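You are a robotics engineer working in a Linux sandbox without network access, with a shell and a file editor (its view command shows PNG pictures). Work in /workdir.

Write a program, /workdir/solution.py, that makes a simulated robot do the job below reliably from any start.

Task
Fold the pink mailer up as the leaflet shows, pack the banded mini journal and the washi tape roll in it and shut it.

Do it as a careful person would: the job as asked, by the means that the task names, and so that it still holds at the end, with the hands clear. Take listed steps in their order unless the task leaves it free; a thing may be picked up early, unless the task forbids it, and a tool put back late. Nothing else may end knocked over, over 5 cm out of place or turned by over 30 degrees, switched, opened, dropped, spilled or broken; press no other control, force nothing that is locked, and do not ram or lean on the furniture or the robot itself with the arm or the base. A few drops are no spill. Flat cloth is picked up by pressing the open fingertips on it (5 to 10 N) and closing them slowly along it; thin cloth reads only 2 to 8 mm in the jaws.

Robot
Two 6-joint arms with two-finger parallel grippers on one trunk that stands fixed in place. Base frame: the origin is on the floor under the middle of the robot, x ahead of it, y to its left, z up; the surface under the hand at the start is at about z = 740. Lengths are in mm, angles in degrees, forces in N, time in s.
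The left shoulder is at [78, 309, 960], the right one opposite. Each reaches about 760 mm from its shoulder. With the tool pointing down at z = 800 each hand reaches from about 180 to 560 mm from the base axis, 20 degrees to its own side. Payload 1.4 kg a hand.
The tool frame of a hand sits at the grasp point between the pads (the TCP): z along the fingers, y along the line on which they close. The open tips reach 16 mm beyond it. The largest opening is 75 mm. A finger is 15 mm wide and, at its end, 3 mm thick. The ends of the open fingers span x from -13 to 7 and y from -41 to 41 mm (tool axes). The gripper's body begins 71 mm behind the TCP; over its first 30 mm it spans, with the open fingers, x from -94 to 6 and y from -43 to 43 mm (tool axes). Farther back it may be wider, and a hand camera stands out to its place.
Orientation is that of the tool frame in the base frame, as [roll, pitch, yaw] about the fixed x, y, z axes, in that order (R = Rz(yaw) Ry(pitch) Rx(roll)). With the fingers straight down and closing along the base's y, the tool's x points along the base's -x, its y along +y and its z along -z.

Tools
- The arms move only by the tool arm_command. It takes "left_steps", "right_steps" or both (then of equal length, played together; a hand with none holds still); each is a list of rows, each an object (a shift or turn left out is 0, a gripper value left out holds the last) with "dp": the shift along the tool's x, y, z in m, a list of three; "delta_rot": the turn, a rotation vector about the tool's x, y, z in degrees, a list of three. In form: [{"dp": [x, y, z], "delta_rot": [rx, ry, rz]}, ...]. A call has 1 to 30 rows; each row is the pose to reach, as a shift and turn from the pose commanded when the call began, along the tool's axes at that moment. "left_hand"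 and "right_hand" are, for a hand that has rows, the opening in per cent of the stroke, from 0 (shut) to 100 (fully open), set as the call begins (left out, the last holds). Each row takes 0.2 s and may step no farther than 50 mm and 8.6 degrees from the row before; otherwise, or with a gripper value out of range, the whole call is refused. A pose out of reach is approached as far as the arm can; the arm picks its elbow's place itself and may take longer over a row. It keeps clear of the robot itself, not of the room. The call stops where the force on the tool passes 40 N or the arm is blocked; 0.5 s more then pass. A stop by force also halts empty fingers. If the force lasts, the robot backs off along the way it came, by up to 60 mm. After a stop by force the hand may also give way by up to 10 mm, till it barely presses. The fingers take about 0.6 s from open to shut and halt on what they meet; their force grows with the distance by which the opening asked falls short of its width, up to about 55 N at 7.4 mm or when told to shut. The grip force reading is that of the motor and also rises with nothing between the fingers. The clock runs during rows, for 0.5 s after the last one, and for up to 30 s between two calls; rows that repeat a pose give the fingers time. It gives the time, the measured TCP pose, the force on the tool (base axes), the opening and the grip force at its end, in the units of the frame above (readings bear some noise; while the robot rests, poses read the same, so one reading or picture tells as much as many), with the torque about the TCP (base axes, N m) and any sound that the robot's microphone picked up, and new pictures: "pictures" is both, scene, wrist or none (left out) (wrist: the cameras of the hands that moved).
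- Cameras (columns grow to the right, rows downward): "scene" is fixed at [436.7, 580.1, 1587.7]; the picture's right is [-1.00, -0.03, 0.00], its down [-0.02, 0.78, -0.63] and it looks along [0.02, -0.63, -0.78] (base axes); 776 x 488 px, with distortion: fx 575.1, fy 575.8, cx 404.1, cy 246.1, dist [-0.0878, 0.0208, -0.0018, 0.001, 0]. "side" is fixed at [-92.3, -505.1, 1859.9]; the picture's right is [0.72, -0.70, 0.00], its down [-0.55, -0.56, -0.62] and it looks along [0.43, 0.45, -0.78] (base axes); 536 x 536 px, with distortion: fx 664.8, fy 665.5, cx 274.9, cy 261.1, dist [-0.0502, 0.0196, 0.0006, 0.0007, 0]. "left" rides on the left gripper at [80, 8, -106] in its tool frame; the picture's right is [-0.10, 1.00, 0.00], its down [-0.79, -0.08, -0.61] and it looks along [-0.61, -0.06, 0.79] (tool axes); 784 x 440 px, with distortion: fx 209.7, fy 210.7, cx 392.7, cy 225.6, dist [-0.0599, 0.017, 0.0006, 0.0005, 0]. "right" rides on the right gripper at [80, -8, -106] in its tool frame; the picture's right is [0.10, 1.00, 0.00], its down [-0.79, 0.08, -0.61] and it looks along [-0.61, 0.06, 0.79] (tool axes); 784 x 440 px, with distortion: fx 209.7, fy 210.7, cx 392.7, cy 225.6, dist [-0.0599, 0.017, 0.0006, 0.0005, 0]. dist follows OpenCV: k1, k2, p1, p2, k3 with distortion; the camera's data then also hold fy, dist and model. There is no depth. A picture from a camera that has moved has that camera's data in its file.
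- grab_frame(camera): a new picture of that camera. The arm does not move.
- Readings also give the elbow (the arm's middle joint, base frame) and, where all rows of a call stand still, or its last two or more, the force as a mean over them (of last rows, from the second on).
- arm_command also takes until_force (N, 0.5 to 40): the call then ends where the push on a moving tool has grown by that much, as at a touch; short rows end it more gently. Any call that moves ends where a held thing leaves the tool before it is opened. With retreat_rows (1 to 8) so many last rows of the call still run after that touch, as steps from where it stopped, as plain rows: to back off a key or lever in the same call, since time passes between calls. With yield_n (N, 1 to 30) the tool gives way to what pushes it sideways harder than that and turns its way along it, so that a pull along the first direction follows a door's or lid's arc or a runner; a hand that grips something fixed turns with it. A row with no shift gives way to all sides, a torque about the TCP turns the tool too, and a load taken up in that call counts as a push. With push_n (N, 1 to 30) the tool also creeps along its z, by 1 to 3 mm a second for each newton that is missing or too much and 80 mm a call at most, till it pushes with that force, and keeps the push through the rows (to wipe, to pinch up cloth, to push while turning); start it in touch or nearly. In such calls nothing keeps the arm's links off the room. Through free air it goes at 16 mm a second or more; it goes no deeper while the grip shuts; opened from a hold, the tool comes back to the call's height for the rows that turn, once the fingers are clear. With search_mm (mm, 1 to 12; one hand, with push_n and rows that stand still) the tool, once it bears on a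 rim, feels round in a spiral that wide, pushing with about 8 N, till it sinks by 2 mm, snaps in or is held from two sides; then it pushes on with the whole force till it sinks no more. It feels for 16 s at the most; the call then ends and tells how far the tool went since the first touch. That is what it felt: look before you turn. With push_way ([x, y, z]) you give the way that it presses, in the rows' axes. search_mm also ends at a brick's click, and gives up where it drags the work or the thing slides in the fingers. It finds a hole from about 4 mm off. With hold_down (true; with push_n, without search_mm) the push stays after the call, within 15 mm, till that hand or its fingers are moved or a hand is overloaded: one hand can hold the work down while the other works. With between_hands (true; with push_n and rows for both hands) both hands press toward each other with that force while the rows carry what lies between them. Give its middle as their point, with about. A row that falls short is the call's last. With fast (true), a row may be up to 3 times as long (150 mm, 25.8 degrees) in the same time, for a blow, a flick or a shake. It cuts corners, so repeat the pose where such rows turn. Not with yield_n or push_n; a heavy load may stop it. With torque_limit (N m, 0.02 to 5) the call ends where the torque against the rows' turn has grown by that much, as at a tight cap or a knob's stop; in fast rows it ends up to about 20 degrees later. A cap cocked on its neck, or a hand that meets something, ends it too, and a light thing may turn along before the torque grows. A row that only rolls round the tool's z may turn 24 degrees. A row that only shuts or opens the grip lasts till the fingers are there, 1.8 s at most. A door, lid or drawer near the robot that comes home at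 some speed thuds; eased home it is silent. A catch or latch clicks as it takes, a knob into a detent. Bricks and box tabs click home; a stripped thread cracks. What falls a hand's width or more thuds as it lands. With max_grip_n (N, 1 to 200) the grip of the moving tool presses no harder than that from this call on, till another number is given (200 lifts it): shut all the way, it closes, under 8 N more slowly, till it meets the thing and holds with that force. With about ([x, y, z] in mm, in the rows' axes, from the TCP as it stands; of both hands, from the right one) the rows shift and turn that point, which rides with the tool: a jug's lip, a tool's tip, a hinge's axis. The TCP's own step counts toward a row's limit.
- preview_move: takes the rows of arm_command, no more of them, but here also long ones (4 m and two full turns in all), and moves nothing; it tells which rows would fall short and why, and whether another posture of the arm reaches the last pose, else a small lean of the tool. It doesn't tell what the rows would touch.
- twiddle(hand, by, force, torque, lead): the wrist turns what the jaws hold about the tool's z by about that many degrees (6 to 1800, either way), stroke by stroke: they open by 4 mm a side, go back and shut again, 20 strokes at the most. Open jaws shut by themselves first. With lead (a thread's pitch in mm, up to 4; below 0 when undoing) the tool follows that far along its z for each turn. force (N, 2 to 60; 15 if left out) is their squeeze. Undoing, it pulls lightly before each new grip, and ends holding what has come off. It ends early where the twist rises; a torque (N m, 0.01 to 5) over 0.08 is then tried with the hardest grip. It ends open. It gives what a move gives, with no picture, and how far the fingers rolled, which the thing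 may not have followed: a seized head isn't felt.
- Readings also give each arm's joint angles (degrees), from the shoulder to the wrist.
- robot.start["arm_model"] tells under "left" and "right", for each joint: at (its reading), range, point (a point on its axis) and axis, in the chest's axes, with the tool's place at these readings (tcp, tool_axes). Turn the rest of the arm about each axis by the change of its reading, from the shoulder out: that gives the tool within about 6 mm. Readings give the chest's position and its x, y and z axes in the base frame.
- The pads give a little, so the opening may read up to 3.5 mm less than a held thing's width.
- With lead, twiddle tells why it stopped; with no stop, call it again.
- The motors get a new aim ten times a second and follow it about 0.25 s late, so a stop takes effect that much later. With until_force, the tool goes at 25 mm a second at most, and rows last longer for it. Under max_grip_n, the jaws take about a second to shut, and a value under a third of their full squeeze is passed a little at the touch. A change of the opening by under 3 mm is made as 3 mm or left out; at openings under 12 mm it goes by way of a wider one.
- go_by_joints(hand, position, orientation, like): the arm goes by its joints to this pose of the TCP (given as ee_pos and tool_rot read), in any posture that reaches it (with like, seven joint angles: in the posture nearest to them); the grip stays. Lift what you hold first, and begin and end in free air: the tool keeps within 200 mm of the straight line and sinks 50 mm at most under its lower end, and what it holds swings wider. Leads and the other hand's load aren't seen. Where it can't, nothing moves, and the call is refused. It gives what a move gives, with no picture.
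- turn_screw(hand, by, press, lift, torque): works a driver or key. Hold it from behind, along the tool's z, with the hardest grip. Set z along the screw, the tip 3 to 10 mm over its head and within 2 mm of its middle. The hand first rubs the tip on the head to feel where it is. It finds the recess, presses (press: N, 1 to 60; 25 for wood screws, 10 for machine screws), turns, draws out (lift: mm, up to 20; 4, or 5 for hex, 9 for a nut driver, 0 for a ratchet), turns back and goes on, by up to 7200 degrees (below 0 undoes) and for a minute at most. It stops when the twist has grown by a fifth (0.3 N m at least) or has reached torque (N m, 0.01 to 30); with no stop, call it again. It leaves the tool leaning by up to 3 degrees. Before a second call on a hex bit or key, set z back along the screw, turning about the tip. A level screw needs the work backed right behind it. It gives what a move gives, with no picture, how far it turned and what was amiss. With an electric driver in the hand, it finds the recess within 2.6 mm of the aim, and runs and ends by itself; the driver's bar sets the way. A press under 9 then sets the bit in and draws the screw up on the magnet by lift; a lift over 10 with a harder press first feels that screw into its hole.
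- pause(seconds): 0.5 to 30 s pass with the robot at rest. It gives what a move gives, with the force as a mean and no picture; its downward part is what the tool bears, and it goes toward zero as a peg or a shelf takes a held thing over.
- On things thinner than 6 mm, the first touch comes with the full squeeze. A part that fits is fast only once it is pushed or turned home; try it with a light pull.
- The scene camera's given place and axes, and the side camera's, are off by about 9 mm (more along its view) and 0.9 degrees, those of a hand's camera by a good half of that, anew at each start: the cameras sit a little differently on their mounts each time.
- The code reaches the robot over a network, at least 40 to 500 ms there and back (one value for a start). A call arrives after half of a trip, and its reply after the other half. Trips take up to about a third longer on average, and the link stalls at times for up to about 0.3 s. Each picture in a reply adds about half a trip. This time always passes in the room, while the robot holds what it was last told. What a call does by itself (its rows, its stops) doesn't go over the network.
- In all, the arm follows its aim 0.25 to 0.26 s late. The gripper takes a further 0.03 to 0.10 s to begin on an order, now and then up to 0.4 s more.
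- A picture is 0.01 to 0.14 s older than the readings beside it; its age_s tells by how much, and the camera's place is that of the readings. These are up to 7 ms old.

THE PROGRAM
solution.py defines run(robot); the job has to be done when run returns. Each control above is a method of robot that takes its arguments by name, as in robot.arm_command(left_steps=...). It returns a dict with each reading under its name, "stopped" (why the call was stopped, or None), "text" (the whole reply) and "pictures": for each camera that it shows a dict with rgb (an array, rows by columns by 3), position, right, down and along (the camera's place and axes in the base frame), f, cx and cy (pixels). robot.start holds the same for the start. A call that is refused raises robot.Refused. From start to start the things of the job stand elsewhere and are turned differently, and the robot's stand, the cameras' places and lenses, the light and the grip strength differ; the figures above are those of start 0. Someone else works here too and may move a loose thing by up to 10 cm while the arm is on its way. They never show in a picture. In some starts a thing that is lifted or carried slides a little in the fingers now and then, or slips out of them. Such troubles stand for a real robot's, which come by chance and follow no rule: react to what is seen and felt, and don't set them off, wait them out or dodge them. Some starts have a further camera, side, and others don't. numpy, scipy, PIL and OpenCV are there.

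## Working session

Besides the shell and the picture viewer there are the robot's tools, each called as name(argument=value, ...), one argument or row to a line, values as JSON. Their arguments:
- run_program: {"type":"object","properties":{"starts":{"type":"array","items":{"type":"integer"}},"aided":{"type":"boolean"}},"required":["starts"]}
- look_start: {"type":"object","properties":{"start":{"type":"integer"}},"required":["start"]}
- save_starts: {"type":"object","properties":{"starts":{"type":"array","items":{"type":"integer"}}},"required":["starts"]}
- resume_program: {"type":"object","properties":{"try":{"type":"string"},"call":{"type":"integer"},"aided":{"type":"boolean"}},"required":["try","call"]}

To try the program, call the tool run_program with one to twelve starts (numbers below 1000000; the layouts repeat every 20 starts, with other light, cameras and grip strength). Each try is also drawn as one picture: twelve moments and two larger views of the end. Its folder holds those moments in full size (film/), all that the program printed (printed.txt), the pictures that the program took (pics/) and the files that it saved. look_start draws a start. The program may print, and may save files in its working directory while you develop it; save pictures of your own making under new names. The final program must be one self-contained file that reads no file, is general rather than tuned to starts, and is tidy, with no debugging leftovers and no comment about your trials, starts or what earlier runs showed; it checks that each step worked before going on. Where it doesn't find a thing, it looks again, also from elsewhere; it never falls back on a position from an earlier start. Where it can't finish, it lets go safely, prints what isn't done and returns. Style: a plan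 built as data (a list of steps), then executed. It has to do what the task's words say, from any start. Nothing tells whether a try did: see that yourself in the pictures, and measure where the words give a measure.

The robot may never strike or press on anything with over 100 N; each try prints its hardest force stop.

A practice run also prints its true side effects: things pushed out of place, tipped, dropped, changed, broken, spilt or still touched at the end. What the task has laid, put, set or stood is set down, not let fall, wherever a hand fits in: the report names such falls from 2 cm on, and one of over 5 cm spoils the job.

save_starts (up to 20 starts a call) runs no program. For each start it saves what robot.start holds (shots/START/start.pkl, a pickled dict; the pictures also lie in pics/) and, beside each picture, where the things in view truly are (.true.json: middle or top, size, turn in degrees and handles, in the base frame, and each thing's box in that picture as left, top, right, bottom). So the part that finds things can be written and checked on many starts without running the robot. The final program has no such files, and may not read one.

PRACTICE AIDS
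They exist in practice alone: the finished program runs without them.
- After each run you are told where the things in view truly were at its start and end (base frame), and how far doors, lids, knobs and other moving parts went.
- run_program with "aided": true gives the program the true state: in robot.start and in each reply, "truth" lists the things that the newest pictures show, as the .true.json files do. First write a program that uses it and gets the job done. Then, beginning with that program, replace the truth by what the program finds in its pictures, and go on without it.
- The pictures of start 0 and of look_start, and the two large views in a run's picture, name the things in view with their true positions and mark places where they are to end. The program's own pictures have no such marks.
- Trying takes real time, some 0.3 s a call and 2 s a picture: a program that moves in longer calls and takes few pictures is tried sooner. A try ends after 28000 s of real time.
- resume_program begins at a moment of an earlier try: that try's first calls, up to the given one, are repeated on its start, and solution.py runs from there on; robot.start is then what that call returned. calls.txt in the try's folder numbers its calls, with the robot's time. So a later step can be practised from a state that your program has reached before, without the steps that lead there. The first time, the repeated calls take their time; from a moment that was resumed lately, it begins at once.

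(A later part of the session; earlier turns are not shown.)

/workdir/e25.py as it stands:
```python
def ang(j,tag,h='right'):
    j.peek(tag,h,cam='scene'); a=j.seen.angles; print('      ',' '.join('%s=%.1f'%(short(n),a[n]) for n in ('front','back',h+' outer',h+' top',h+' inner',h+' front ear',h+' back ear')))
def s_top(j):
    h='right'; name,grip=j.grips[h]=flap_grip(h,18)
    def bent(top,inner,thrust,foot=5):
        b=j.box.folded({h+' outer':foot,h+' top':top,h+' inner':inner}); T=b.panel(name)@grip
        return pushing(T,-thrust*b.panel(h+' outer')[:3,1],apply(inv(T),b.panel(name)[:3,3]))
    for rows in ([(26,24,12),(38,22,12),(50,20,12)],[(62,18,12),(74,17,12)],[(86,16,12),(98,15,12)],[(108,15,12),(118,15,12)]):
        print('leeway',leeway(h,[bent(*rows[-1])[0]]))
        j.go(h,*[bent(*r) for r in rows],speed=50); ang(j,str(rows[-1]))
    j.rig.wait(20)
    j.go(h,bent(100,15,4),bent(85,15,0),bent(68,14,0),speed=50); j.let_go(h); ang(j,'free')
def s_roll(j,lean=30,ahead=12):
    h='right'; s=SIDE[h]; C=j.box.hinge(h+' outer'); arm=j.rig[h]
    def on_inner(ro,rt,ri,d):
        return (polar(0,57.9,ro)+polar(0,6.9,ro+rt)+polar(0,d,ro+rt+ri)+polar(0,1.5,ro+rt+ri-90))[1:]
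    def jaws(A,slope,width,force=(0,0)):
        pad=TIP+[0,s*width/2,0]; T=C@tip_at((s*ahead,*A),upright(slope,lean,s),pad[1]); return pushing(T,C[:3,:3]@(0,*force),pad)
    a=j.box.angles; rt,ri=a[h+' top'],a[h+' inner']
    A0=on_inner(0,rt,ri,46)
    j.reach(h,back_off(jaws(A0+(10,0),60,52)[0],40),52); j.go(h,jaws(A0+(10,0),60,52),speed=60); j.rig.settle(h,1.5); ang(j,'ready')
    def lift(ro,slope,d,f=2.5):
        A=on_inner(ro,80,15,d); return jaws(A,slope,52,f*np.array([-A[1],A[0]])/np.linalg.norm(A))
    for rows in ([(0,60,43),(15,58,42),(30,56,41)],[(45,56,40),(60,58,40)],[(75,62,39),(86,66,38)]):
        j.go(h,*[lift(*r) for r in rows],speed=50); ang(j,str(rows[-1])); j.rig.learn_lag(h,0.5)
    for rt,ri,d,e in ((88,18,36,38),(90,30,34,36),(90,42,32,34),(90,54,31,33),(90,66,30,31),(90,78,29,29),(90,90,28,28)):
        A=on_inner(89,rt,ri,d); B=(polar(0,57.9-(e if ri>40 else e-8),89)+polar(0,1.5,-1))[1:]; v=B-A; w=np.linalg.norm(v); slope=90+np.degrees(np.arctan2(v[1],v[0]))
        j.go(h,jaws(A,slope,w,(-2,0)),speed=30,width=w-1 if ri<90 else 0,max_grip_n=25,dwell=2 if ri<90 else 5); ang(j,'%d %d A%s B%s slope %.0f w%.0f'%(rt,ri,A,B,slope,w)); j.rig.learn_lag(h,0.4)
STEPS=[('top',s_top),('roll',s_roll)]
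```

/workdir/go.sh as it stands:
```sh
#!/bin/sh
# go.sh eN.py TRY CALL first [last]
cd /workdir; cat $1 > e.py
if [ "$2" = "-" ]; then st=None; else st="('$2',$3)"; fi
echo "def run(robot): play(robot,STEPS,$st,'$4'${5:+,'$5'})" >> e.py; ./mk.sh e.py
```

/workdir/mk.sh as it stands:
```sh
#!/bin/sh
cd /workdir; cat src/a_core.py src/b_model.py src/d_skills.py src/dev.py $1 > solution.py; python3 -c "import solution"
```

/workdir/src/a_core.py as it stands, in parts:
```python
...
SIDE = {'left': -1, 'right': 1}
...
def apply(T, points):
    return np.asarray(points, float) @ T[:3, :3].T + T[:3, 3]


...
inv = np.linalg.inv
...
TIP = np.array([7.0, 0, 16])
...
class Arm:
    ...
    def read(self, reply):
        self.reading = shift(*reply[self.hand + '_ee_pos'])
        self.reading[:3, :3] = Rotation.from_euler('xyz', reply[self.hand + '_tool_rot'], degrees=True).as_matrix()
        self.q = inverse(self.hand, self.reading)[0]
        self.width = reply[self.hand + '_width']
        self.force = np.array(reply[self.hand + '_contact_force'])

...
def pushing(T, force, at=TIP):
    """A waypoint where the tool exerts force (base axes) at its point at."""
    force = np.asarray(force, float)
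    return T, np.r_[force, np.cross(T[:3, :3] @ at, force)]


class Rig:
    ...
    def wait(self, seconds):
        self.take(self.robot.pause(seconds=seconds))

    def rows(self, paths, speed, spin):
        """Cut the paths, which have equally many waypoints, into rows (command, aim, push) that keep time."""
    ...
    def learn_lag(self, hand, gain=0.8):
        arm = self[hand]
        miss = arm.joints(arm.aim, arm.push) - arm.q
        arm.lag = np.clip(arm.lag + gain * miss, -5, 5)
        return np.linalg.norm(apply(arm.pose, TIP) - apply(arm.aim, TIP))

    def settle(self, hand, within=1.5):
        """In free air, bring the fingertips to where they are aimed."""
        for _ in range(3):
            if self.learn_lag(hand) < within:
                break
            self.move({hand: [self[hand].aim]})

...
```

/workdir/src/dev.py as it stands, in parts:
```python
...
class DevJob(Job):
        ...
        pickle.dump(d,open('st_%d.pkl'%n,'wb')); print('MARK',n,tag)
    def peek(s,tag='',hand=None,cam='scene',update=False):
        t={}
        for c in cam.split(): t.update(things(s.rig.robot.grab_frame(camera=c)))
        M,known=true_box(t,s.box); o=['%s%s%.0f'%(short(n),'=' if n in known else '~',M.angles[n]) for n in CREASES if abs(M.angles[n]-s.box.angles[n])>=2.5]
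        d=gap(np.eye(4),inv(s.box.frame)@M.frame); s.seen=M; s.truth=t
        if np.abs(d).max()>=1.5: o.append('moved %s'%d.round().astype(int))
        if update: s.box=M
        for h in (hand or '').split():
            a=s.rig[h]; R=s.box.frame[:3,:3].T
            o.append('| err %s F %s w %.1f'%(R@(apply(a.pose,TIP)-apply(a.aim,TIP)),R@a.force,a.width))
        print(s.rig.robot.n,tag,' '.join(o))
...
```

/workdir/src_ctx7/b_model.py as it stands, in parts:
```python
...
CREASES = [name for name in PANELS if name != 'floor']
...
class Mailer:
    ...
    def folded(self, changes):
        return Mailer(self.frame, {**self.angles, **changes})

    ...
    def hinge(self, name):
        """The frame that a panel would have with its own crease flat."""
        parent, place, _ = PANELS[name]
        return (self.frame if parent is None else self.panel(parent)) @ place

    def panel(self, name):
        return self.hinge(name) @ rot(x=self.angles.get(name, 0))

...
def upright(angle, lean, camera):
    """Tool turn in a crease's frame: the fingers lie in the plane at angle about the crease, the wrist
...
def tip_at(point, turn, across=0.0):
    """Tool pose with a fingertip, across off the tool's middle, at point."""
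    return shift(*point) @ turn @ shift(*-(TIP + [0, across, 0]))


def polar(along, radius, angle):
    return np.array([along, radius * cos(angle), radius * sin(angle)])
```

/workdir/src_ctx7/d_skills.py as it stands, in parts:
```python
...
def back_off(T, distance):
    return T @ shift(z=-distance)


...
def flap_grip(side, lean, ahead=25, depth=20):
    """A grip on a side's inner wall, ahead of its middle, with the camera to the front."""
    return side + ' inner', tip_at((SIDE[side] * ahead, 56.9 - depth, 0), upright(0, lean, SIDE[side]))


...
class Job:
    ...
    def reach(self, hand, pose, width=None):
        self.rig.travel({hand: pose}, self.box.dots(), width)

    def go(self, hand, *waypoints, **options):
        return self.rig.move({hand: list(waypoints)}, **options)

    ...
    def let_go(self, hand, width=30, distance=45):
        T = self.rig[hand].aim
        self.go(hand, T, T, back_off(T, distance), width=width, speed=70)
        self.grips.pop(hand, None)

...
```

resume_program(
  try="064_start0",
  call=124,
  aided=true,
)

```text
start 0: the program ran to its end; ended at 384 s after 40 calls; force stops 0; side effects: mailer is still touched; picture: runs/071_start0/film.png
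truly, at the start (base frame, mm): pink mailer middle [390.0, 70.0, 741.0], turned -108.0 degrees; banded mini journal middle [508.0, -229.0, 752.0], turned -5.0 degrees; pink mailer inside top [394.0, 69.0, 743.0], turned -108.0 degrees; washi tape roll middle [495.0, -323.0, 752.0], turned 171.0 degrees; order board middle [503.0, -269.0, 742.0], turned -9.0 degrees; pink mailer right inner wall middle [333.0, -102.0, 741.0], turned to -0.0 degrees (shut 90.0, open 0.0); pink mailer right wall top middle [343.0, -72.0, 741.0], turned to -0.0 degrees (shut 90.0, open 0.0); pink mailer right back ear middle [431.0, -57.0, 741.0], turned to 0.0 degrees (shut 90.0, open 0.0); pink mailer right outer wall middle [353.0, -42.0, 741.0], turned to -0.0 degrees (shut 90.0, open 0.0); pink mailer right lid wing middle [511.0, -73.0, 741.0], turned to 0.0 degrees (shut 90.0, open 0.0); pink mailer right front ear middle [281.0, -7.0, 741.0], turned to -0.0 degrees (shut 90.0, open 0.0); pink mailer left front ear middle [349.0, 197.0, 741.0], turned to -0.0 degrees (shut 90.0, open 0.0); pink mailer back wall middle [467.0, 45.0, 741.0], turned to -0.0 degrees (shut 90.0, open 0.0); pink mailer left inner wall middle [447.0, 242.0, 741.0], turned to -0.0 degrees (shut 90.0, open 0.0); pink mailer lid middle [542.0, 20.0, 741.0], turned to -0.0 degrees (shut 90.0, open 0.0); pink mailer left wall top middle [437.0, 212.0, 741.0], turned to -0.0 degrees (shut 90.0, open 0.0)
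truly, at the end (base frame, mm): pink mailer middle [367.0, 215.0, 741.0], turned -90.0 degrees; banded mini journal middle [508.0, -229.0, 752.0], turned -5.0 degrees; pink mailer inside top [371.0, 215.0, 743.0], turned -90.0 degrees; washi tape roll middle [495.0, -323.0, 752.0], turned 171.0 degrees; pink mailer front wall middle [308.0, 215.0, 769.0], turned to 75.9 degrees (shut 90.0, open 0.0); pink mailer right front ear middle [330.0, 130.0, 774.0], turned to 90.4 degrees (shut 90.0, open 0.0); pink mailer right back ear middle [407.0, 135.0, 775.0], turned to 102.6 degrees (shut 90.0, open 0.0); pink mailer right outer wall middle [366.0, 97.0, 741.0], turned to 0.0 degrees (shut 90.0, open 0.0); pink mailer back wall middle [429.0, 214.0, 769.0], turned to 68.4 degrees (shut 90.0, open 0.0); pink mailer left front ear middle [307.0, 322.0, 768.0], turned to -4.4 degrees (shut 90.0, open 0.0); pink mailer left outer wall middle [367.0, 332.0, 742.0], turned to 0.5 degrees (shut 90.0, open 0.0); pink mailer right wall top middle [366.0, 66.0, 745.0], turned to 57.5 degrees (shut 90.0, open 0.0); pink mailer right lid wing middle [458.0, 116.0, 842.0], turned to 0.1 degrees (shut 90.0, open 0.0); pink mailer right inner wall middle [366.0, 51.0, 772.0], turned to 2.2 degrees (shut 90.0, open 0.0); pink mailer lid middle [458.0, 214.0, 842.0], turned to -0.7 degrees (shut 90.0, open 0.0); pink mailer left back ear middle [432.0, 321.0, 766.0], turned to -9.6 degrees (shut 90.0, open 0.0)
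truly, parts that move: pink mailer right inner wall turns from 90 (shut) to 0 (open) degrees: -0 at the start, -2.8 to 27 on the way, 2.2 at the end; pink mailer right wall top turns from 90 (shut) to 0 (open) degrees: -0 at the start, -0 to 125.7 on the way, 57.5 at the end; pink mailer right back ear turns from 90 (shut) to 0 (open) degrees: 0 at the start, 0 to 102.7 on the way, 102.6 at the end; pink mailer right outer wall turns from 90 (shut) to 0 (open) degrees: -0 at the start, -0.1 to 4.4 on the way, 0 at the end; pink mailer right lid wing turns from 90 (shut) to 0 (open) degrees: 0 at the start, 0 to 0.1 on the way, 0.1 at the end; pink mailer right front ear turns from 90 (shut) to 0 (open) degrees: -0 at the start, -0 to 126.4 on the way, 90.4 at the end; pink mailer left front ear turns from 90 (shut) to 0 (open) degrees: -0 at the start, -4.5 to -0 on the way, -4.4 at the end; pink mailer back wall turns from 90 (shut) to 0 (open) degrees: -0 at the start, -0 to 68.4 on the way, 68.4 at the end
i=14 moved [-13   4   0   0   0   2] | err [0. 0. 0.] F [1.9 1.5 1. ] w 30.2
       front=76.4 back=68.3 ro=4.3 rt=125.5 ri=13.7 rfe=125.9 rbe=100.6
137 look rfe=126 ro=4 rt=126 ri=14 moved [-13   4   0   0   0   2]
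MARK 137 top
    [366 216 -90   0   0  -1] front=76 back=68 lfe=-4 lbe=-10 li=44 rfe=126 rbe=101 ro=4 rt=126 ri=14
  route room -26 wanted -28
143 ready rfe=90 ro=-0 rt=52 ri=2 | err [-22.4  17.9  19.4] F [-0.3  0.1  1.2] w 52.2
       front=75.9 back=68.4 ro=-0.0 rt=52.3 ri=2.3 rfe=90.4 rbe=102.7
145 (30, 56, 41) rfe=90 ro=0 rt=58 ri=2 | err [-27.2  18.9  30.5] F [ 1.7 -0.8 -0.6] w 52.2
       front=75.9 back=68.4 ro=0.0 rt=57.5 ri=2.2 rfe=90.4 rbe=102.7
147 (60, 58, 40) rfe=90 ro=0 rt~58 ri=2 | err [-25.4  17.5  42. ] F [ 2.3 -0.8 -1.1] w 52.2
       front=75.9 back=68.4 ro=0.0 rt=57.8 ri=2.2 rfe=90.4 rbe=102.7
149 (86, 66, 38) rfe=90 ro=0 rt~58 ri=2 | err [-21.5  17.5  37.1] F [ 3.5 -2.2  1. ] w 52.2
       front=75.9 back=68.4 ro=0.0 rt=58.3 ri=2.2 rfe=90.4 rbe=102.6
151 88 18 A[-41.   50.4] B[ 2.  27.9] slope 62 w49 rfe=90 ro=0 rt~60 ri=2 | err [-33.3  22.8  41. ] F [-0.2 -0.5  1. ] w 47.3
       front=75.9 back=68.4 ro=0.0 rt=59.8 ri=2.2 rfe=90.4 rbe=102.6
153 90 30 A[-36.4  42.8] B[ 2.  29.9] slope 71 w41 rfe=90 ro=0 rt~61 ri=2 | err [-31.1  18.6  31.7] F [ 2.3 -0.6  0. ] w 39.4
       front=75.9 back=68.4 ro=0.0 rt=60.6 ri=2.2 rfe=90.4 rbe=102.6
155 90 42 A[-31.   38.1] B[ 1.9 23.9] slope 67 w36 rfe=90 ro=0 rt=58 ri=2 | err [-30.9  15.9  23.7] F [-0.3 -0.1 -0.2] w 35.4
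       front=75.9 back=68.4 ro=0.0 rt=57.5 ri=2.2 rfe=90.4 rbe=102.6
157 90 54 A[-25.7  34.2] B[ 1.9 24.9] slope 71 w29 rfe=90 ro=0 rt=58 ri=2 | err [-27.9  16.3  23.4] F [ 1.  -0.2  0.2] w 28.4
       front=75.9 back=68.4 ro=0.0 rt=57.5 ri=2.2 rfe=90.4 rbe=102.6
159 90 66 A[-19.9  31.5] B[ 2.  26.9] slope 78 w22 rfe=90 ro=0 rt=58 ri=2 | err [-26.5  16.2  21.1] F [ 2.5 -0.8  0.4] w 21.2
       front=75.9 back=68.4 ro=0.0 rt=57.5 ri=2.2 rfe=90.4 rbe=102.6
161 90 78 A[-13.9  30.1] B[ 2.  28.9] slope 86 w16 rfe=90 ro=0 rt=58 ri=2 | err [-26.7  16.2  19.7] F [ 3.  -1.7  0.8] w 14.2
       front=75.9 back=68.4 ro=0.0 rt=57.5 ri=2.2 rfe=90.4 rbe=102.6
163 90 90 A[-7.9 30. ] B[ 2.  29.9] slope 89 w10 rfe=90 ro=0 rt=58 ri=2 | err [-25.8  14.4  15.2] F [ 1.2  0.3 -0.3] w 0.0
       front=75.9 back=68.4 ro=0.0 rt=57.5 ri=2.2 rfe=90.4 rbe=102.6
164 look rfe=90 ro=0 rt=58 ri=2
MARK 164 roll
    [366 215 -90   0   0  -1] front=76 back=68 lfe=-4 lbe=-10 li=44 rfe=90 rbe=103 rt=58 ri=2
```

```bash
cd /workdir; head -16 runs/071_start0/printed.txt; ls runs/071_start0 runs/071_start0/pics runs/071_start0/film; cat mont.py
```

```text
leeway 11.39928031852105
126 (50, 20, 12) ro=3 rt=58 ri=15 | err [ 0.8 -2.  -1.5] F [18.3 -3.   1.8] w 2.3
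       front=75.4 back=68.1 ro=3.2 rt=57.9 ri=15.0 rfe=95.2 rbe=100.6
leeway 12.081735841443779
128 (74, 17, 12) ro=4 rt=84 ri=9 | err [ 0.5 -1.8  0.8] F [19.3 -5.8  1.4] w 2.3
       front=75.4 back=68.1 ro=4.1 rt=84.1 ri=9.1 rfe=95.2 rbe=100.6
leeway -12.934969696007158
129 !! right hand out of reach, approached as far as the arm can: row 5 (row 5: the arm would meet the other arm; short by 18.0 mm and 5.0 degrees)
130 (98, 15, 12) rt=114 ri=-2 moved [-11   4   0   0   0   2] | err [0. 0. 0.] F [19.3 -2.1  3. ] w 2.6
       front=75.4 back=68.3 ro=-0.1 rt=113.8 ri=-2.0 rfe=95.1 rbe=100.6
leeway -52.44209227528847
131 !! right hand out of reach, approached as far as the arm can: row 1 (row 1: the arm would meet the other arm; short by 17.0 mm and 3.0 degrees)
132 (118, 15, 12) rt=114 ri=-2 moved [-12   4   0   0   0   2] | err [0. 0. 0.] F [14.2  1.6  3.7] w 2.3
       front=75.4 back=68.3 ro=-0.1 rt=113.8 ri=-2.3 rfe=95.1 rbe=100.6
134 !! right hand out of reach, approached as far as the arm can: row 1 (row 1: the arm would meet the other arm; short by 16.0 mm and 3.0 degrees)
135 !! right hand out of reach, approached as far as the arm can: row 1 (row 1: the arm would meet the other arm; short by 4.0 mm and 1.0 degrees)
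runs/071_start0:
calls.txt
film
film.png
pics
printed.txt
solution.py
st_137.pkl
st_164.pkl

runs/071_start0/film:
00_317s.png
01_321s.png
02_326s.png
03_348s.png
04_351s.png
05_362s.png
06_364s.png
07_369s.png
08_373s.png
09_378s.png
10_383s.png
11_384s.png

runs/071_start0/pics:
153_scene.json
153_scene.png
155_scene.json
155_scene.png
157_scene.json
157_scene.png
159_scene.json
159_scene.png
161_scene.json
161_scene.png
166_scene.json
166_scene.png
167_scene.json
167_scene.png
173_scene.json
173_scene.png
175_scene.json
175_scene.png
177_scene.json
177_scene.png
179_scene.json
179_scene.png
181_scene.json
181_scene.png
183_scene.json
183_scene.png
185_scene.json
185_scene.png
187_scene.json
187_scene.png
189_scene.json
189_scene.png
191_scene.json
191_scene.png
193_scene.json
193_scene.png
194_scene.json
194_scene.png
import sys,cv2,numpy as np,glob
out=sys.argv[1]; cols=int(sys.argv[2]); W=int(sys.argv[3]); fs=sys.argv[4:]
ims=[]
for f in fs:
    crop=None
    if '@' in f: f,c=f.split('@'); crop=list(map(int,c.split(',')))
    im=cv2.imread(f)
    if crop: im=im[crop[1]:crop[3],crop[0]:crop[2]]
    im=cv2.resize(im,(W,int(im.shape[0]*W/im.shape[1])),interpolation=cv2.INTER_AREA if W<im.shape[1] else cv2.INTER_CUBIC)
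    cv2.putText(im,f.split('/')[-1][:-4],(4,14),0,0.5,(0,255,255),1); ims.append(im)
rows=[]
for i in range(0,len(ims),cols):
    g=ims[i:i+cols]; H=max(x.shape[0] for x in g)
    r=np.hstack([np.pad(x,((0,H-x.shape[0]),(0,0),(0,0))) for x in g]); rows.append(np.pad(r,((0,0),(0,cols*W-r.shape[1]),(0,0))))
cv2.imwrite(out,np.vstack(rows))
```

View /workdir/runs/071_start0/film.png

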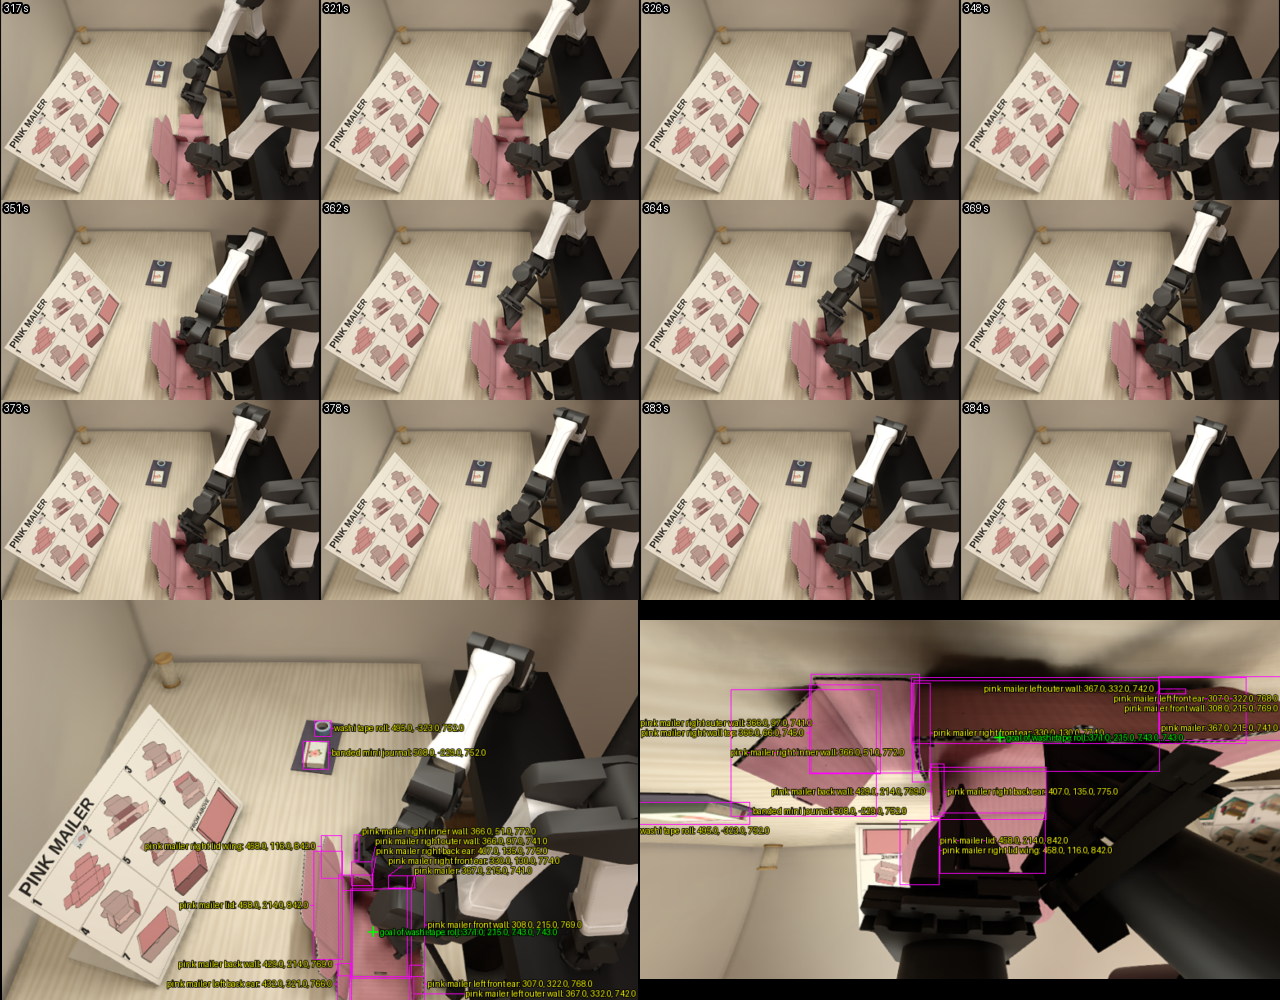

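```bash
cd /workdir; python3 - <<'E'
s=open('e25.py').read()
a=s.index("    for rows in ([(26,24"); b=s.index("def s_roll")
s=s[:a]+'''    for rows in ([(26,24,11),(38,20,11),(50,16,11),(62,12,11),(74,9,11)],[(86,6,11),(92,4,11)]):
        j.go(h,*[bent(*r) for r in rows],speed=50); ang(j,str(rows[-1]))
    j.rig.wait(20); ang(j,'waited')
    j.go(h,bent(80,4,4),bent(66,4,0),bent(54,4,0),speed=50); j.let_go(h)
'''+s[b:]
open('e25.py','w').write(s)
E
./go.sh e25.py 064_start0 124 top roll
```

```text
(no output)
```

resume_program(
  try="064_start0",
  call=124,
  aided=true,
)

```text
start 0: the program ran to its end; ended at 383 s after 36 calls; force stops 0; side effects: mailer is still touched; mailer right front ear is still touched; picture: runs/072_start0/film.png
truly, at the start (base frame, mm): pink mailer middle [390.0, 70.0, 741.0], turned -108.0 degrees; banded mini journal middle [508.0, -229.0, 752.0], turned -5.0 degrees; pink mailer inside top [394.0, 69.0, 743.0], turned -108.0 degrees; washi tape roll middle [495.0, -323.0, 752.0], turned 171.0 degrees; order board middle [503.0, -269.0, 742.0], turned -9.0 degrees; pink mailer right inner wall middle [333.0, -102.0, 741.0], turned to -0.0 degrees (shut 90.0, open 0.0); pink mailer right wall top middle [343.0, -72.0, 741.0], turned to -0.0 degrees (shut 90.0, open 0.0); pink mailer right back ear middle [431.0, -57.0, 741.0], turned to 0.0 degrees (shut 90.0, open 0.0); pink mailer right outer wall middle [353.0, -42.0, 741.0], turned to -0.0 degrees (shut 90.0, open 0.0); pink mailer right lid wing middle [511.0, -73.0, 741.0], turned to 0.0 degrees (shut 90.0, open 0.0); pink mailer right front ear middle [281.0, -7.0, 741.0], turned to -0.0 degrees (shut 90.0, open 0.0); pink mailer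 left front ear middle [349.0, 197.0, 741.0], turned to -0.0 degrees (shut 90.0, open 0.0); pink mailer back wall middle [467.0, 45.0, 741.0], turned to -0.0 degrees (shut 90.0, open 0.0); pink mailer left inner wall middle [447.0, 242.0, 741.0], turned to -0.0 degrees (shut 90.0, open 0.0); pink mailer lid middle [542.0, 20.0, 741.0], turned to -0.0 degrees (shut 90.0, open 0.0); pink mailer left wall top middle [437.0, 212.0, 741.0], turned to -0.0 degrees (shut 90.0, open 0.0)
truly, at the end (base frame, mm): pink mailer middle [362.0, 205.0, 741.0], turned -92.0 degrees; banded mini journal middle [508.0, -229.0, 752.0], turned -5.0 degrees; pink mailer inside top [366.0, 205.0, 743.0], turned -92.0 degrees; washi tape roll middle [495.0, -323.0, 752.0], turned 171.0 degrees; pink mailer right front ear middle [322.0, 122.0, 774.0], turned to 92.1 degrees (shut 90.0, open 0.0); pink mailer front wall middle [304.0, 207.0, 769.0], turned to 75.2 degrees (shut 90.0, open 0.0); pink mailer right back ear middle [400.0, 123.0, 775.0], turned to 100.5 degrees (shut 90.0, open 0.0); pink mailer right outer wall middle [358.0, 88.0, 742.0], turned to 0.7 degrees (shut 90.0, open 0.0); pink mailer right inner wall middle [356.0, 51.0, 776.0], turned to 10.8 degrees (shut 90.0, open 0.0); pink mailer right wall top middle [356.0, 57.0, 746.0], turned to 68.3 degrees (shut 90.0, open 0.0); pink mailer back wall middle [425.0, 202.0, 769.0], turned to 68.1 degrees (shut 90.0, open 0.0); pink mailer left front ear middle [306.0, 315.0, 768.0], turned to -4.4 degrees (shut 90.0, open 0.0); pink mailer left outer wall middle [367.0, 322.0, 742.0], turned to 0.4 degrees (shut 90.0, open 0.0); pink mailer left back ear middle [432.0, 309.0, 766.0], turned to -9.6 degrees (shut 90.0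, open 0.0); pink mailer right lid wing middle [451.0, 103.0, 842.0], turned to 0.1 degrees (shut 90.0, open 0.0); pink mailer left wall top middle [368.0, 355.0, 742.0], turned to 0.5 degrees (shut 90.0, open 0.0)
truly, parts that move: pink mailer right inner wall turns from 90 (shut) to 0 (open) degrees: -0 at the start, -0 to 27 on the way, 10.8 at the end; pink mailer right wall top turns from 90 (shut) to 0 (open) degrees: -0 at the start, -0 to 128.3 on the way, 68.3 at the end; pink mailer right back ear turns from 90 (shut) to 0 (open) degrees: 0 at the start, 0 to 100.6 on the way, 100.5 at the end; pink mailer right outer wall turns from 90 (shut) to 0 (open) degrees: -0 at the start, -0 to 5.5 on the way, 0.7 at the end; pink mailer right lid wing turns from 90 (shut) to 0 (open) degrees: 0 at the start, 0 to 0.1 on the way, 0.1 at the end; pink mailer right front ear turns from 90 (shut) to 0 (open) degrees: -0 at the start, -0 to 97 on the way, 92.1 at the end; pink mailer left front ear turns from 90 (shut) to 0 (open) degrees: -0 at the start, -4.5 to -0 on the way, -4.4 at the end; pink mailer back wall turns from 90 (shut) to 0 (open) degrees: -0 at the start, -0 to 68.1 on the way, 68.1 at the end
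95.2 rbe=100.6
128 (92, 4, 11) ro=4 rt=88 ri=10 moved [-2  0  0  0  0  0] | err [ 1.1 -2.1  1.2] F [16.2 -3.1  1. ] w 2.3
       front=75.4 back=68.1 ro=4.0 rt=88.1 ri=10.2 rfe=95.2 rbe=100.6
130 waited ro=4 rt=90 ri=8 moved [-3  0  0  0  0  0] | err [-0.  -1.5  1.3] F [11.8 -0.9  0.7] w 2.3
       front=75.4 back=68.1 ro=4.1 rt=90.0 ri=8.1 rfe=95.2 rbe=100.6
133 look rt=52 ri=11 moved [-3  0  0  0  0  0]
MARK 133 top
    [362 205 -92   0   0  -1] front=75 back=68 lfe=-4 lbe=-10 li=44 rfe=95 rbe=101 rt=52 ri=11
  route room 5 wanted 4
139 ready | err [-0.3 -0.8 -0.8] F [-0.4 -0.6  2. ] w 51.9
       front=75.4 back=68.1 ro=0.0 rt=52.3 ri=11.4 rfe=95.2 rbe=100.6
141 (30, 56, 41) ro=6 rt=76 ri=15 | err [-11.5   4.6  13.2] F [ 5.2 -2.9  1. ] w 52.2
       front=75.4 back=68.1 ro=5.5 rt=76.0 ri=15.3 rfe=95.2 rbe=100.6
143 (60, 58, 40) ro=6 rt=100 ri=20 | err [2.2 1.5 0.6] F [ 4.   1.2 -1.6] w 52.2
       front=75.4 back=68.1 ro=5.5 rt=100.5 ri=19.7 rfe=95.2 rbe=100.6
145 (86, 66, 38) ro=5 rt=128 ri=20 | err [ 5.6 -3.3 -6.9] F [ 4.5 -0.9  0.4] w 52.2
       front=75.4 back=68.1 ro=4.6 rt=128.3 ri=20.5 rfe=95.2 rbe=100.6
147 88 18 A[-41.   50.4] B[ 2.  27.9] slope 62 w49 rt=68 | err [-7.  -1.1  6.2] F [ 0.4 -0.2  0.9] w 47.0
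       front=75.4 back=68.1 ro=0.7 rt=68.3 ri=10.9 rfe=96.4 rbe=100.6
149 90 30 A[-36.4  42.8] B[ 2.  29.9] slope 71 w41 rt=68 | err [-8.9  0.5  5.6] F [ 1.5 -0.4  1.1] w 39.1
       front=75.2 back=68.1 ro=0.7 rt=68.3 ri=10.9 rfe=97.0 rbe=100.5
151 90 42 A[-31.   38.1] B[ 1.9 23.9] slope 67 w36 rt=68 | err [-3.7 -0.7 -1.2] F [-3.3  0.9 -0.8] w 35.1
       front=75.5 back=68.1 ro=0.7 rt=68.3 ri=10.9 rfe=95.3 rbe=100.5
153 90 54 A[-25.7  34.2] B[ 1.9 24.9] slope 71 w29 rt=68 | err [-3.1  0.9  3.5] F [ 1.4 -0.5  0.6] w 28.1
       front=75.5 back=68.1 ro=0.7 rt=68.3 ri=10.9 rfe=95.3 rbe=100.5
155 90 66 A[-19.9  31.5] B[ 2.  26.9] slope 78 w22 rt=68 | err [-2.5  0.   2.8] F [ 2.6 -1.2 -0.5] w 20.9
       front=75.5 back=68.1 ro=0.7 rt=68.3 ri=10.8 rfe=95.3 rbe=100.5
157 90 78 A[-13.9  30.1] B[ 2.  28.9] slope 86 w16 rt=68 | err [-1.9 -0.1  1.3] F [ 1.3 -0.9  0.8] w 13.9
       front=75.5 back=68.1 ro=0.7 rt=68.3 ri=10.8 rfe=95.3 rbe=100.5
159 90 90 A[-7.9 30. ] B[ 2.  29.9] slope 89 w10 rfe=92 rt=68 | err [-0.2  1.4  1.3] F [-1.9  0.5  1.9] w 2.0
       front=75.2 back=68.1 ro=0.7 rt=68.3 ri=10.8 rfe=92.2 rbe=100.5
160 look rfe=92 rt=68
MARK 160 roll
    [362 205 -92   0   0  -1] front=75 back=68 lfe=-4 lbe=-10 li=44 rfe=92 rbe=100 rt=68 ri=11
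```

```bash
cd /workdir; cat e20.py
```

```text
def s_flick(j): j.flick('left'); j.unhold('right'); j.park('right')
def s_handle(j):
    j.take_flap('left',12); assert j.rig['left'].width>1
    j.bring(j.box.placed(360,220,-98,35))
def s_back(j):
    j.bite('right',*ear_grip('right','back',20),55,18); assert j.rig['right'].width>1
    j.bring(j.box.folded({'back':160,'right back ear':-8}).placed(357,130,-98,5,-7,86)); j.peek('twisted','right',cam='scene right')
    j.rig.wait(30)
    j.bring(j.box.folded({'back':86,'right back ear':0}).placed(360,220,-98,35)); j.let_go('right')
def s_tilt(j): j.bring(j.box.placed(365,222,-80,0,0,15)); j.peek('level'); j.bring(j.box.placed(368,225,-62,-33))
def s_front(j):
    j.bite('right',*ear_grip('right','front',40),55,8); assert j.rig['right'].width>1
    j.bring(j.box.folded({'front':160,'right front ear':-8}).placed(340,115,-101,20,5,115)); j.peek('twisted','right')
    j.rig.wait(30); j.rig.wait(30)
    B=j.box.folded({'front':86,'right front ear':0})
    j.bring(B.placed(355,200,-93,0,0,30),B.placed(355,200,-93)); j.let_go('right')
def s_press(j): j.bring(j.box,press=7); j.press_front('right')
def s_ears1(j):
    j.let_go('left'); j.look(); j.hold('left',-30,-21,45,35,force=18); j.look()
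    j.poke_ear('right','back'); j.look(); j.poke_ear('right','front')
def s_ears2(j):
    j.unhold('left'); j.park('left','right'); j.look()
    j.hold('right',30,-21,45,35,force=14); j.look()
    j.poke_ear('left','front'); j.look(); j.box=j.box.folded({'back':85}); j.poke_ear('left','back')
def s_stay(j,h): j.unhold(h); j.park(h); j.look(); j.stay(h)
STEPS=[('flick',s_flick),('handle',s_handle),('back',s_back),('tilt',s_tilt),('front',s_front),('press',s_press),('ears1',s_ears1),('ears2',s_ears2),
 ]
```

```bash
cd /workdir; python3 - <<'E'
s=open('e25.py').read()
s=s.replace("    j.rig.wait(20); ang(j,'waited')\n","    [j.rig.wait(30) for _ in range(8)]; ang(j,'waited')\n")
s=s.replace("A0=on_inner(0,rt,ri,46)","A0=on_inner(0,rt,ri,30)")
s=s.replace("""A=on_inner(ro,80,15,d); return jaws(A,slope,52,f*np.array([-A[1],A[0]])/np.linalg.norm(A))""","""A=on_inner(ro,70,12,d); return jaws(A,slope,52,f*np.array([-A[1],A[0]])/np.linalg.norm(A))""")
s=s.replace("""    for rows in ([(0,60,43),(15,58,42),(30,56,41)],[(45,56,40),(60,58,40)],[(75,62,39),(86,66,38)]):
        j.go(h,*[lift(*r) for r in rows],speed=50); ang(j,str(rows[-1])); j.rig.learn_lag(h,0.5)""","""    for rows in ([(0,45,30),(10,45,34),(20,46,38)],[(35,48,42),(50,52,45)],[(65,56,46),(80,60,46)],[(87,62,44)]):
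        j.go(h,*[lift(*r) for r in rows],speed=50); ang(j,str(rows[-1])); j.rig.learn_lag(h,0.5)""")
s=s.replace("jaws(A0+(10,0),60,52)","jaws(A0+(10,0),45,34)").replace(",40),52); j.go",",40),34); j.go").replace("return jaws(A,slope,52,f*","return jaws(A,slope,34 if ro<30 else 52,f*").replace("for r in rows],speed=50); ang(j,str(rows[-1])); j.rig.learn_lag(h,0.5)","for r in rows],speed=50,width=34 if rows[-1][0]<30 else 52); ang(j,str(rows[-1])); j.rig.learn_lag(h,0.5)")
s=s.replace("max_grip_n=25,dwell=2","max_grip_n=12,dwell=2")
open('e25.py','w').write(s)
s=open('src/dev.py').read()
open('src/dev.py','w').write(s)
E
sed -i "s/^def ang(j,tag,h='right'):/def ang(j,tag,h='right'):\n    j.peek(tag,h,cam='scene',all=('front','back',h+' outer',h+' top',h+' inner',h+' front ear',h+' back ear'))\ndef ang_old(j,tag,h='right'):/" e25.py
python3 - <<'E'
s=open('/workdir/src/dev.py').read()
s=s.replace("cam='scene',update=False):","cam='scene',update=False,all=None):").replace("for n in CREASES if abs(M.angles[n]-s.box.angles[n])>=2.5]","for n in (all or CREASES) if all or abs(M.angles[n]-s.box.angles[n])>=2.5]")
open('/workdir/src/dev.py','w').write(s)
E
./go.sh e25.py 064_start0 124 top roll
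```

```text
(no output)
```

resume_program(
  try="064_start0",
  call=124,
  aided=true,
)

```text
start 0: the program ran to its end; ended at 609 s after 43 calls; force stops 0; side effects: mailer is still touched; mailer right front ear is still touched; picture: runs/073_start0/film.png
truly, at the start (base frame, mm): pink mailer middle [390.0, 70.0, 741.0], turned -108.0 degrees; banded mini journal middle [508.0, -229.0, 752.0], turned -5.0 degrees; pink mailer inside top [394.0, 69.0, 743.0], turned -108.0 degrees; washi tape roll middle [495.0, -323.0, 752.0], turned 171.0 degrees; order board middle [503.0, -269.0, 742.0], turned -9.0 degrees; pink mailer right inner wall middle [333.0, -102.0, 741.0], turned to -0.0 degrees (shut 90.0, open 0.0); pink mailer right wall top middle [343.0, -72.0, 741.0], turned to -0.0 degrees (shut 90.0, open 0.0); pink mailer right back ear middle [431.0, -57.0, 741.0], turned to 0.0 degrees (shut 90.0, open 0.0); pink mailer right outer wall middle [353.0, -42.0, 741.0], turned to -0.0 degrees (shut 90.0, open 0.0); pink mailer right lid wing middle [511.0, -73.0, 741.0], turned to 0.0 degrees (shut 90.0, open 0.0); pink mailer right front ear middle [281.0, -7.0, 741.0], turned to -0.0 degrees (shut 90.0, open 0.0); pink mailer left front ear middle [349.0, 197.0, 741.0], turned to -0.0 degrees (shut 90.0, open 0.0); pink mailer back wall middle [467.0, 45.0, 741.0], turned to -0.0 degrees (shut 90.0, open 0.0); pink mailer left inner wall middle [447.0, 242.0, 741.0], turned to -0.0 degrees (shut 90.0, open 0.0); pink mailer lid middle [542.0, 20.0, 741.0], turned to -0.0 degrees (shut 90.0, open 0.0); pink mailer left wall top middle [437.0, 212.0, 741.0], turned to -0.0 degrees (shut 90.0, open 0.0)
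truly, at the end (base frame, mm): pink mailer middle [365.0, 212.0, 741.0], turned -92.0 degrees; banded mini journal middle [508.0, -229.0, 752.0], turned -5.0 degrees; pink mailer inside top [369.0, 212.0, 743.0], turned -92.0 degrees; washi tape roll middle [495.0, -323.0, 752.0], turned 171.0 degrees; pink mailer right front ear middle [325.0, 130.0, 774.0], turned to 93.2 degrees (shut 90.0, open 0.0); pink mailer front wall middle [306.0, 214.0, 769.0], turned to 75.5 degrees (shut 90.0, open 0.0); pink mailer right back ear middle [403.0, 129.0, 775.0], turned to 100.4 degrees (shut 90.0, open 0.0); pink mailer right outer wall middle [360.0, 95.0, 742.0], turned to 0.4 degrees (shut 90.0, open 0.0); pink mailer right inner wall middle [359.0, 57.0, 776.0], turned to 10.9 degrees (shut 90.0, open 0.0); pink mailer right wall top middle [359.0, 64.0, 745.0], turned to 66.3 degrees (shut 90.0, open 0.0); pink mailer back wall middle [427.0, 209.0, 769.0], turned to 68.3 degrees (shut 90.0, open 0.0); pink mailer left front ear middle [309.0, 322.0, 768.0], turned to -4.3 degrees (shut 90.0, open 0.0); pink mailer left outer wall middle [370.0, 329.0, 742.0], turned to 0.4 degrees (shut 90.0, open 0.0); pink mailer left back ear middle [434.0, 316.0, 766.0], turned to -9.4 degrees (shut 90.0, open 0.0); pink mailer right lid wing middle [453.0, 110.0, 842.0], turned to 0.1 degrees (shut 90.0, open 0.0); pink mailer left wall top middle [371.0, 362.0, 742.0], turned to 0.4 degrees (shut 90.0, open 0.0)
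truly, parts that move: pink mailer right inner wall turns from 90 (shut) to 0 (open) degrees: -0 at the start, -0 to 27 on the way, 10.9 at the end; pink mailer right wall top turns from 90 (shut) to 0 (open) degrees: -0 at the start, -0 to 123.9 on the way, 66.3 at the end; pink mailer right back ear turns from 90 (shut) to 0 (open) degrees: 0 at the start, 0 to 100.6 on the way, 100.4 at the end; pink mailer right outer wall turns from 90 (shut) to 0 (open) degrees: -0 at the start, -0 to 7.1 on the way, 0.4 at the end; pink mailer right lid wing turns from 90 (shut) to 0 (open) degrees: 0 at the start, 0 to 0.1 on the way, 0.1 at the end; pink mailer right front ear turns from 90 (shut) to 0 (open) degrees: -0 at the start, -0 to 96.3 on the way, 93.2 at the end; pink mailer left front ear turns from 90 (shut) to 0 (open) degrees: -0 at the start, -4.5 to -0 on the way, -4.3 at the end; pink mailer back wall turns from 90 (shut) to 0 (open) degrees: -0 at the start, -0 to 68.3 on the way, 68.3 at the end
126 (74, 9, 11) front=75 back=68 ro=4 rt=72 ri=12 rfe=95 rbe=101 | err [ 2.2 -2.1  0.2] F [15.9 -2.9  1.3] w 2.3
128 (92, 4, 11) front=75 back=68 ro=4 rt=88 ri=10 rfe=95 rbe=101 | err [ 1.8 -2.   1.4] F [16.  -3.1  1.2] w 2.3
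137 waited front=75 back=68 ro=4 rt=90 ri=7 rfe=95 rbe=100 moved [-10   3   0   0   0   0] | err [-6.7  0.3  1.1] F [ 8.5 -0.3  1.5] w 2.3
140 look rt=48 ri=11 moved [-10   3   0   0   0   0]
MARK 140 top
    [365 213 -92   0   0  -1] front=75 back=68 lfe=-4 lbe=-9 li=44 rfe=95 rbe=100 rt=48 ri=11
  route room 8 wanted 7
144 ready front=75 back=68 ro=0 rt=48 ri=11 rfe=95 rbe=100 | err [ 0.1  0.3 -1. ] F [1.4 0.9 0.7] w 33.9
146 (20, 46, 38) front=75 back=68 ro=6 rt=72 ri=15 rfe=95 rbe=100 | err [-11.4   3.6  14. ] F [ 0.9  0.8 -1.4] w 33.9
148 (50, 52, 45) front=75 back=68 ro=6 rt=87 ri=18 rfe=95 rbe=100 | err [-2.7 -1.9  4.7] F [0.6 0.7 0.9] w 52.2
150 (80, 60, 46) front=75 back=68 ro=7 rt=116 ri=20 rfe=95 rbe=100 | err [ 8.2 -2.2 -5.2] F [ 3.4 -1.2  1.1] w 52.2
152 (87, 62, 44) front=75 back=68 ro=6 rt=124 ri=20 rfe=95 rbe=100 | err [ 5.7 -1.8 -4.5] F [ 2.8 -1.   1.3] w 52.2
154 88 18 A[-41.   50.4] B[ 2.  27.9] slope 62 w49 front=76 back=68 ro=0 rt=66 ri=11 rfe=96 rbe=100 | err [-12.1   1.8  12. ] F [1.9 0.5 0.8] w 48.1
156 90 30 A[-36.4  42.8] B[ 2.  29.9] slope 71 w41 front=75 back=68 ro=0 rt=66 ri=11 rfe=96 rbe=100 | err [-9.5  1.7  7.7] F [0.3 0.4 0.3] w 39.1
158 90 42 A[-31.   38.1] B[ 1.9 23.9] slope 67 w36 front=76 back=68 ro=0 rt=66 ri=11 rfe=96 rbe=100 | err [-5.4  1.9 -0.4] F [-2.3  0.  -0.7] w 35.1
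160 90 54 A[-25.7  34.2] B[ 1.9 24.9] slope 71 w29 front=76 back=68 ro=0 rt=66 ri=11 rfe=95 rbe=100 | err [-3.4 -0.2  4.3] F [ 1.1 -0.2  0. ] w 29.0
162 90 66 A[-19.9  31.5] B[ 2.  26.9] slope 78 w22 front=76 back=68 ro=0 rt=66 ri=11 rfe=95 rbe=100 | err [-3.   0.8  1.7] F [ 1.4 -0.   0.7] w 23.2
164 90 78 A[-13.9  30.1] B[ 2.  28.9] slope 86 w16 front=76 back=68 ro=0 rt=66 ri=11 rfe=95 rbe=100 | err [-1.3 -0.2  1.9] F [ 1.6 -0.7 -0.2] w 14.2
166 90 90 A[-7.9 30. ] B[ 2.  29.9] slope 89 w10 front=76 back=68 ro=0 rt=66 ri=11 rfe=93 rbe=100 | err [-0.9  1.   1.1] F [ 0.2 -0.1  0.9] w 2.3
167 look rt=66
MARK 167 roll
    [365 212 -92   0   0  -1] front=76 back=68 lfe=-4 lbe=-9 li=44 rfe=93 rbe=100 rt=66 ri=11
```

```bash
cd /workdir; cat > e26.py <<'E'
def ang(j,tag,h='right',who=None):
    j.peek(tag,who or h,cam='scene',all=('front','back',h+' outer',h+' top',h+' inner',h+' front ear',h+' back ear'))
def s_top(j):
    h='right'; name,grip=j.grips[h]=flap_grip(h,18)
    def bent(foot,top,inner,thrust,lift=0):
        b=j.box.folded({h+' outer':foot,h+' top':top,h+' inner':inner}); T=b.panel(name)@grip
        return pushing(T,b.panel(h+' outer')[:3,:3]@(0,-thrust,lift),apply(inv(T),b.panel(name)[:3,3]))
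    j.go(h,*[bent(5,*r,11) for r in [(26,24),(38,20),(50,16),(62,12),(74,9),(86,6),(92,4)]],speed=50); j.rig.wait(10); ang(j,'top')
    j.go(h,bent(6,80,6,5,2),bent(15,68,8,0,5),bent(30,55,8,0,5),bent(48,42,6,0,4),speed=50); j.rig.learn_lag(h,0.5); ang(j,'raised')
    j.go(h,bent(24,46,9,0),speed=50); j.rig[h].lag*=0; j.let_go(h)
def flap_tools(j,h='right',lean=30,ahead=12):
    s=SIDE[h]; C=j.box.hinge(h+' outer')
    def jaws(A,slope,width,force=(0,0)):
        pad=TIP+[0,s*width/2,0]; T=C@tip_at((s*ahead,*A),upright(slope,lean,s),pad[1]); return pushing(T,C[:3,:3]@(0,*force),pad)
    def pinch(ro,rt,ri,d,e,f=0,off=0):
        A=(polar(0,57.9,ro)+polar(0,6.9,ro+rt)+polar(0,d,ro+rt+ri)+polar(0,1.5,ro+rt+ri-90))[1:]
        B=(polar(0,57.9-e,ro)+polar(0,1.5,ro-90))[1:]; v=B-A; w=np.linalg.norm(v)
        return jaws(A+(off,0),90+np.degrees(np.arctan2(v[1],v[0])),w,polar(0,f,ro+90)[1:]),w
    return jaws,pinch
def s_poke(j):
    h='right'; jaws,pinch=flap_tools(j); ro=j.box.angles[h+' outer']
    def at(a,r=47,f=0,off=0): return jaws((polar(0,r,a)+polar(0,5,a-90))[1:]+(off,0),np.interp(a,[20,90],[28,55]),0,polar(0,f,a+90)[1:])
    j.reach(h,back_off(at(ro-3,off=25)[0],30),0); j.go(h,at(ro-3,off=25),speed=60); j.rig.settle(h,1.5)
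    j.go(h,at(ro-3),at(30,f=3),at(45,f=4),at(60,f=4),speed=50); ang(j,'60'); j.rig.learn_lag(h,0.5)
    j.go(h,at(75,f=3),at(89,f=3),speed=50); ang(j,'89'); j.rig.learn_lag(h,0.7); j.go(h,at(89,f=3)); j.rig.wait(10); ang(j,'89')
    j.rig[h].lag*=0; j.go(h,at(70),at(50),at(40,off=25),speed=60)
def s_roll(j):
    h='right'; jaws,pinch=flap_tools(j); ro=j.box.angles[h+' outer']
    P,w=pinch(55,80,15,40,20,off=45); print('w',w)
    j.reach(h,P[0],w); j.rig.settle(h,1.5); ang(j,'ready')
    for rows in ([(55,80,15,40,20,1,20),(57,80,15,40,20,1)],[(70,80,15,40,20,2)],[(80,80,15,40,20,2),(88,80,15,40,20,2)]):
        j.go(h,*[pinch(*r)[0] for r in rows],speed=50); ang(j,str(rows[-1])); j.rig.learn_lag(h,0.5)
    for rt,ri,d,e in ((80,28,37,22),(80,42,34,24),(80,56,32,25),(80,70,30,26),(80,85,29,27),(80,100,28,28)):
        P,w=pinch(89,rt,ri,d,e,2)
        j.go(h,P,speed=30,width=w-1 if ri<100 else 0,max_grip_n=10,dwell=2 if ri<100 else 5); ang(j,'%d %d w%.0f'%(rt,ri,w)); j.rig.learn_lag(h,0.4)
STEPS=[('top',s_top),('poke',s_poke),('roll',s_roll)]
E
./go.sh e26.py 064_start0 124 top roll
```

```text
(no output)
```

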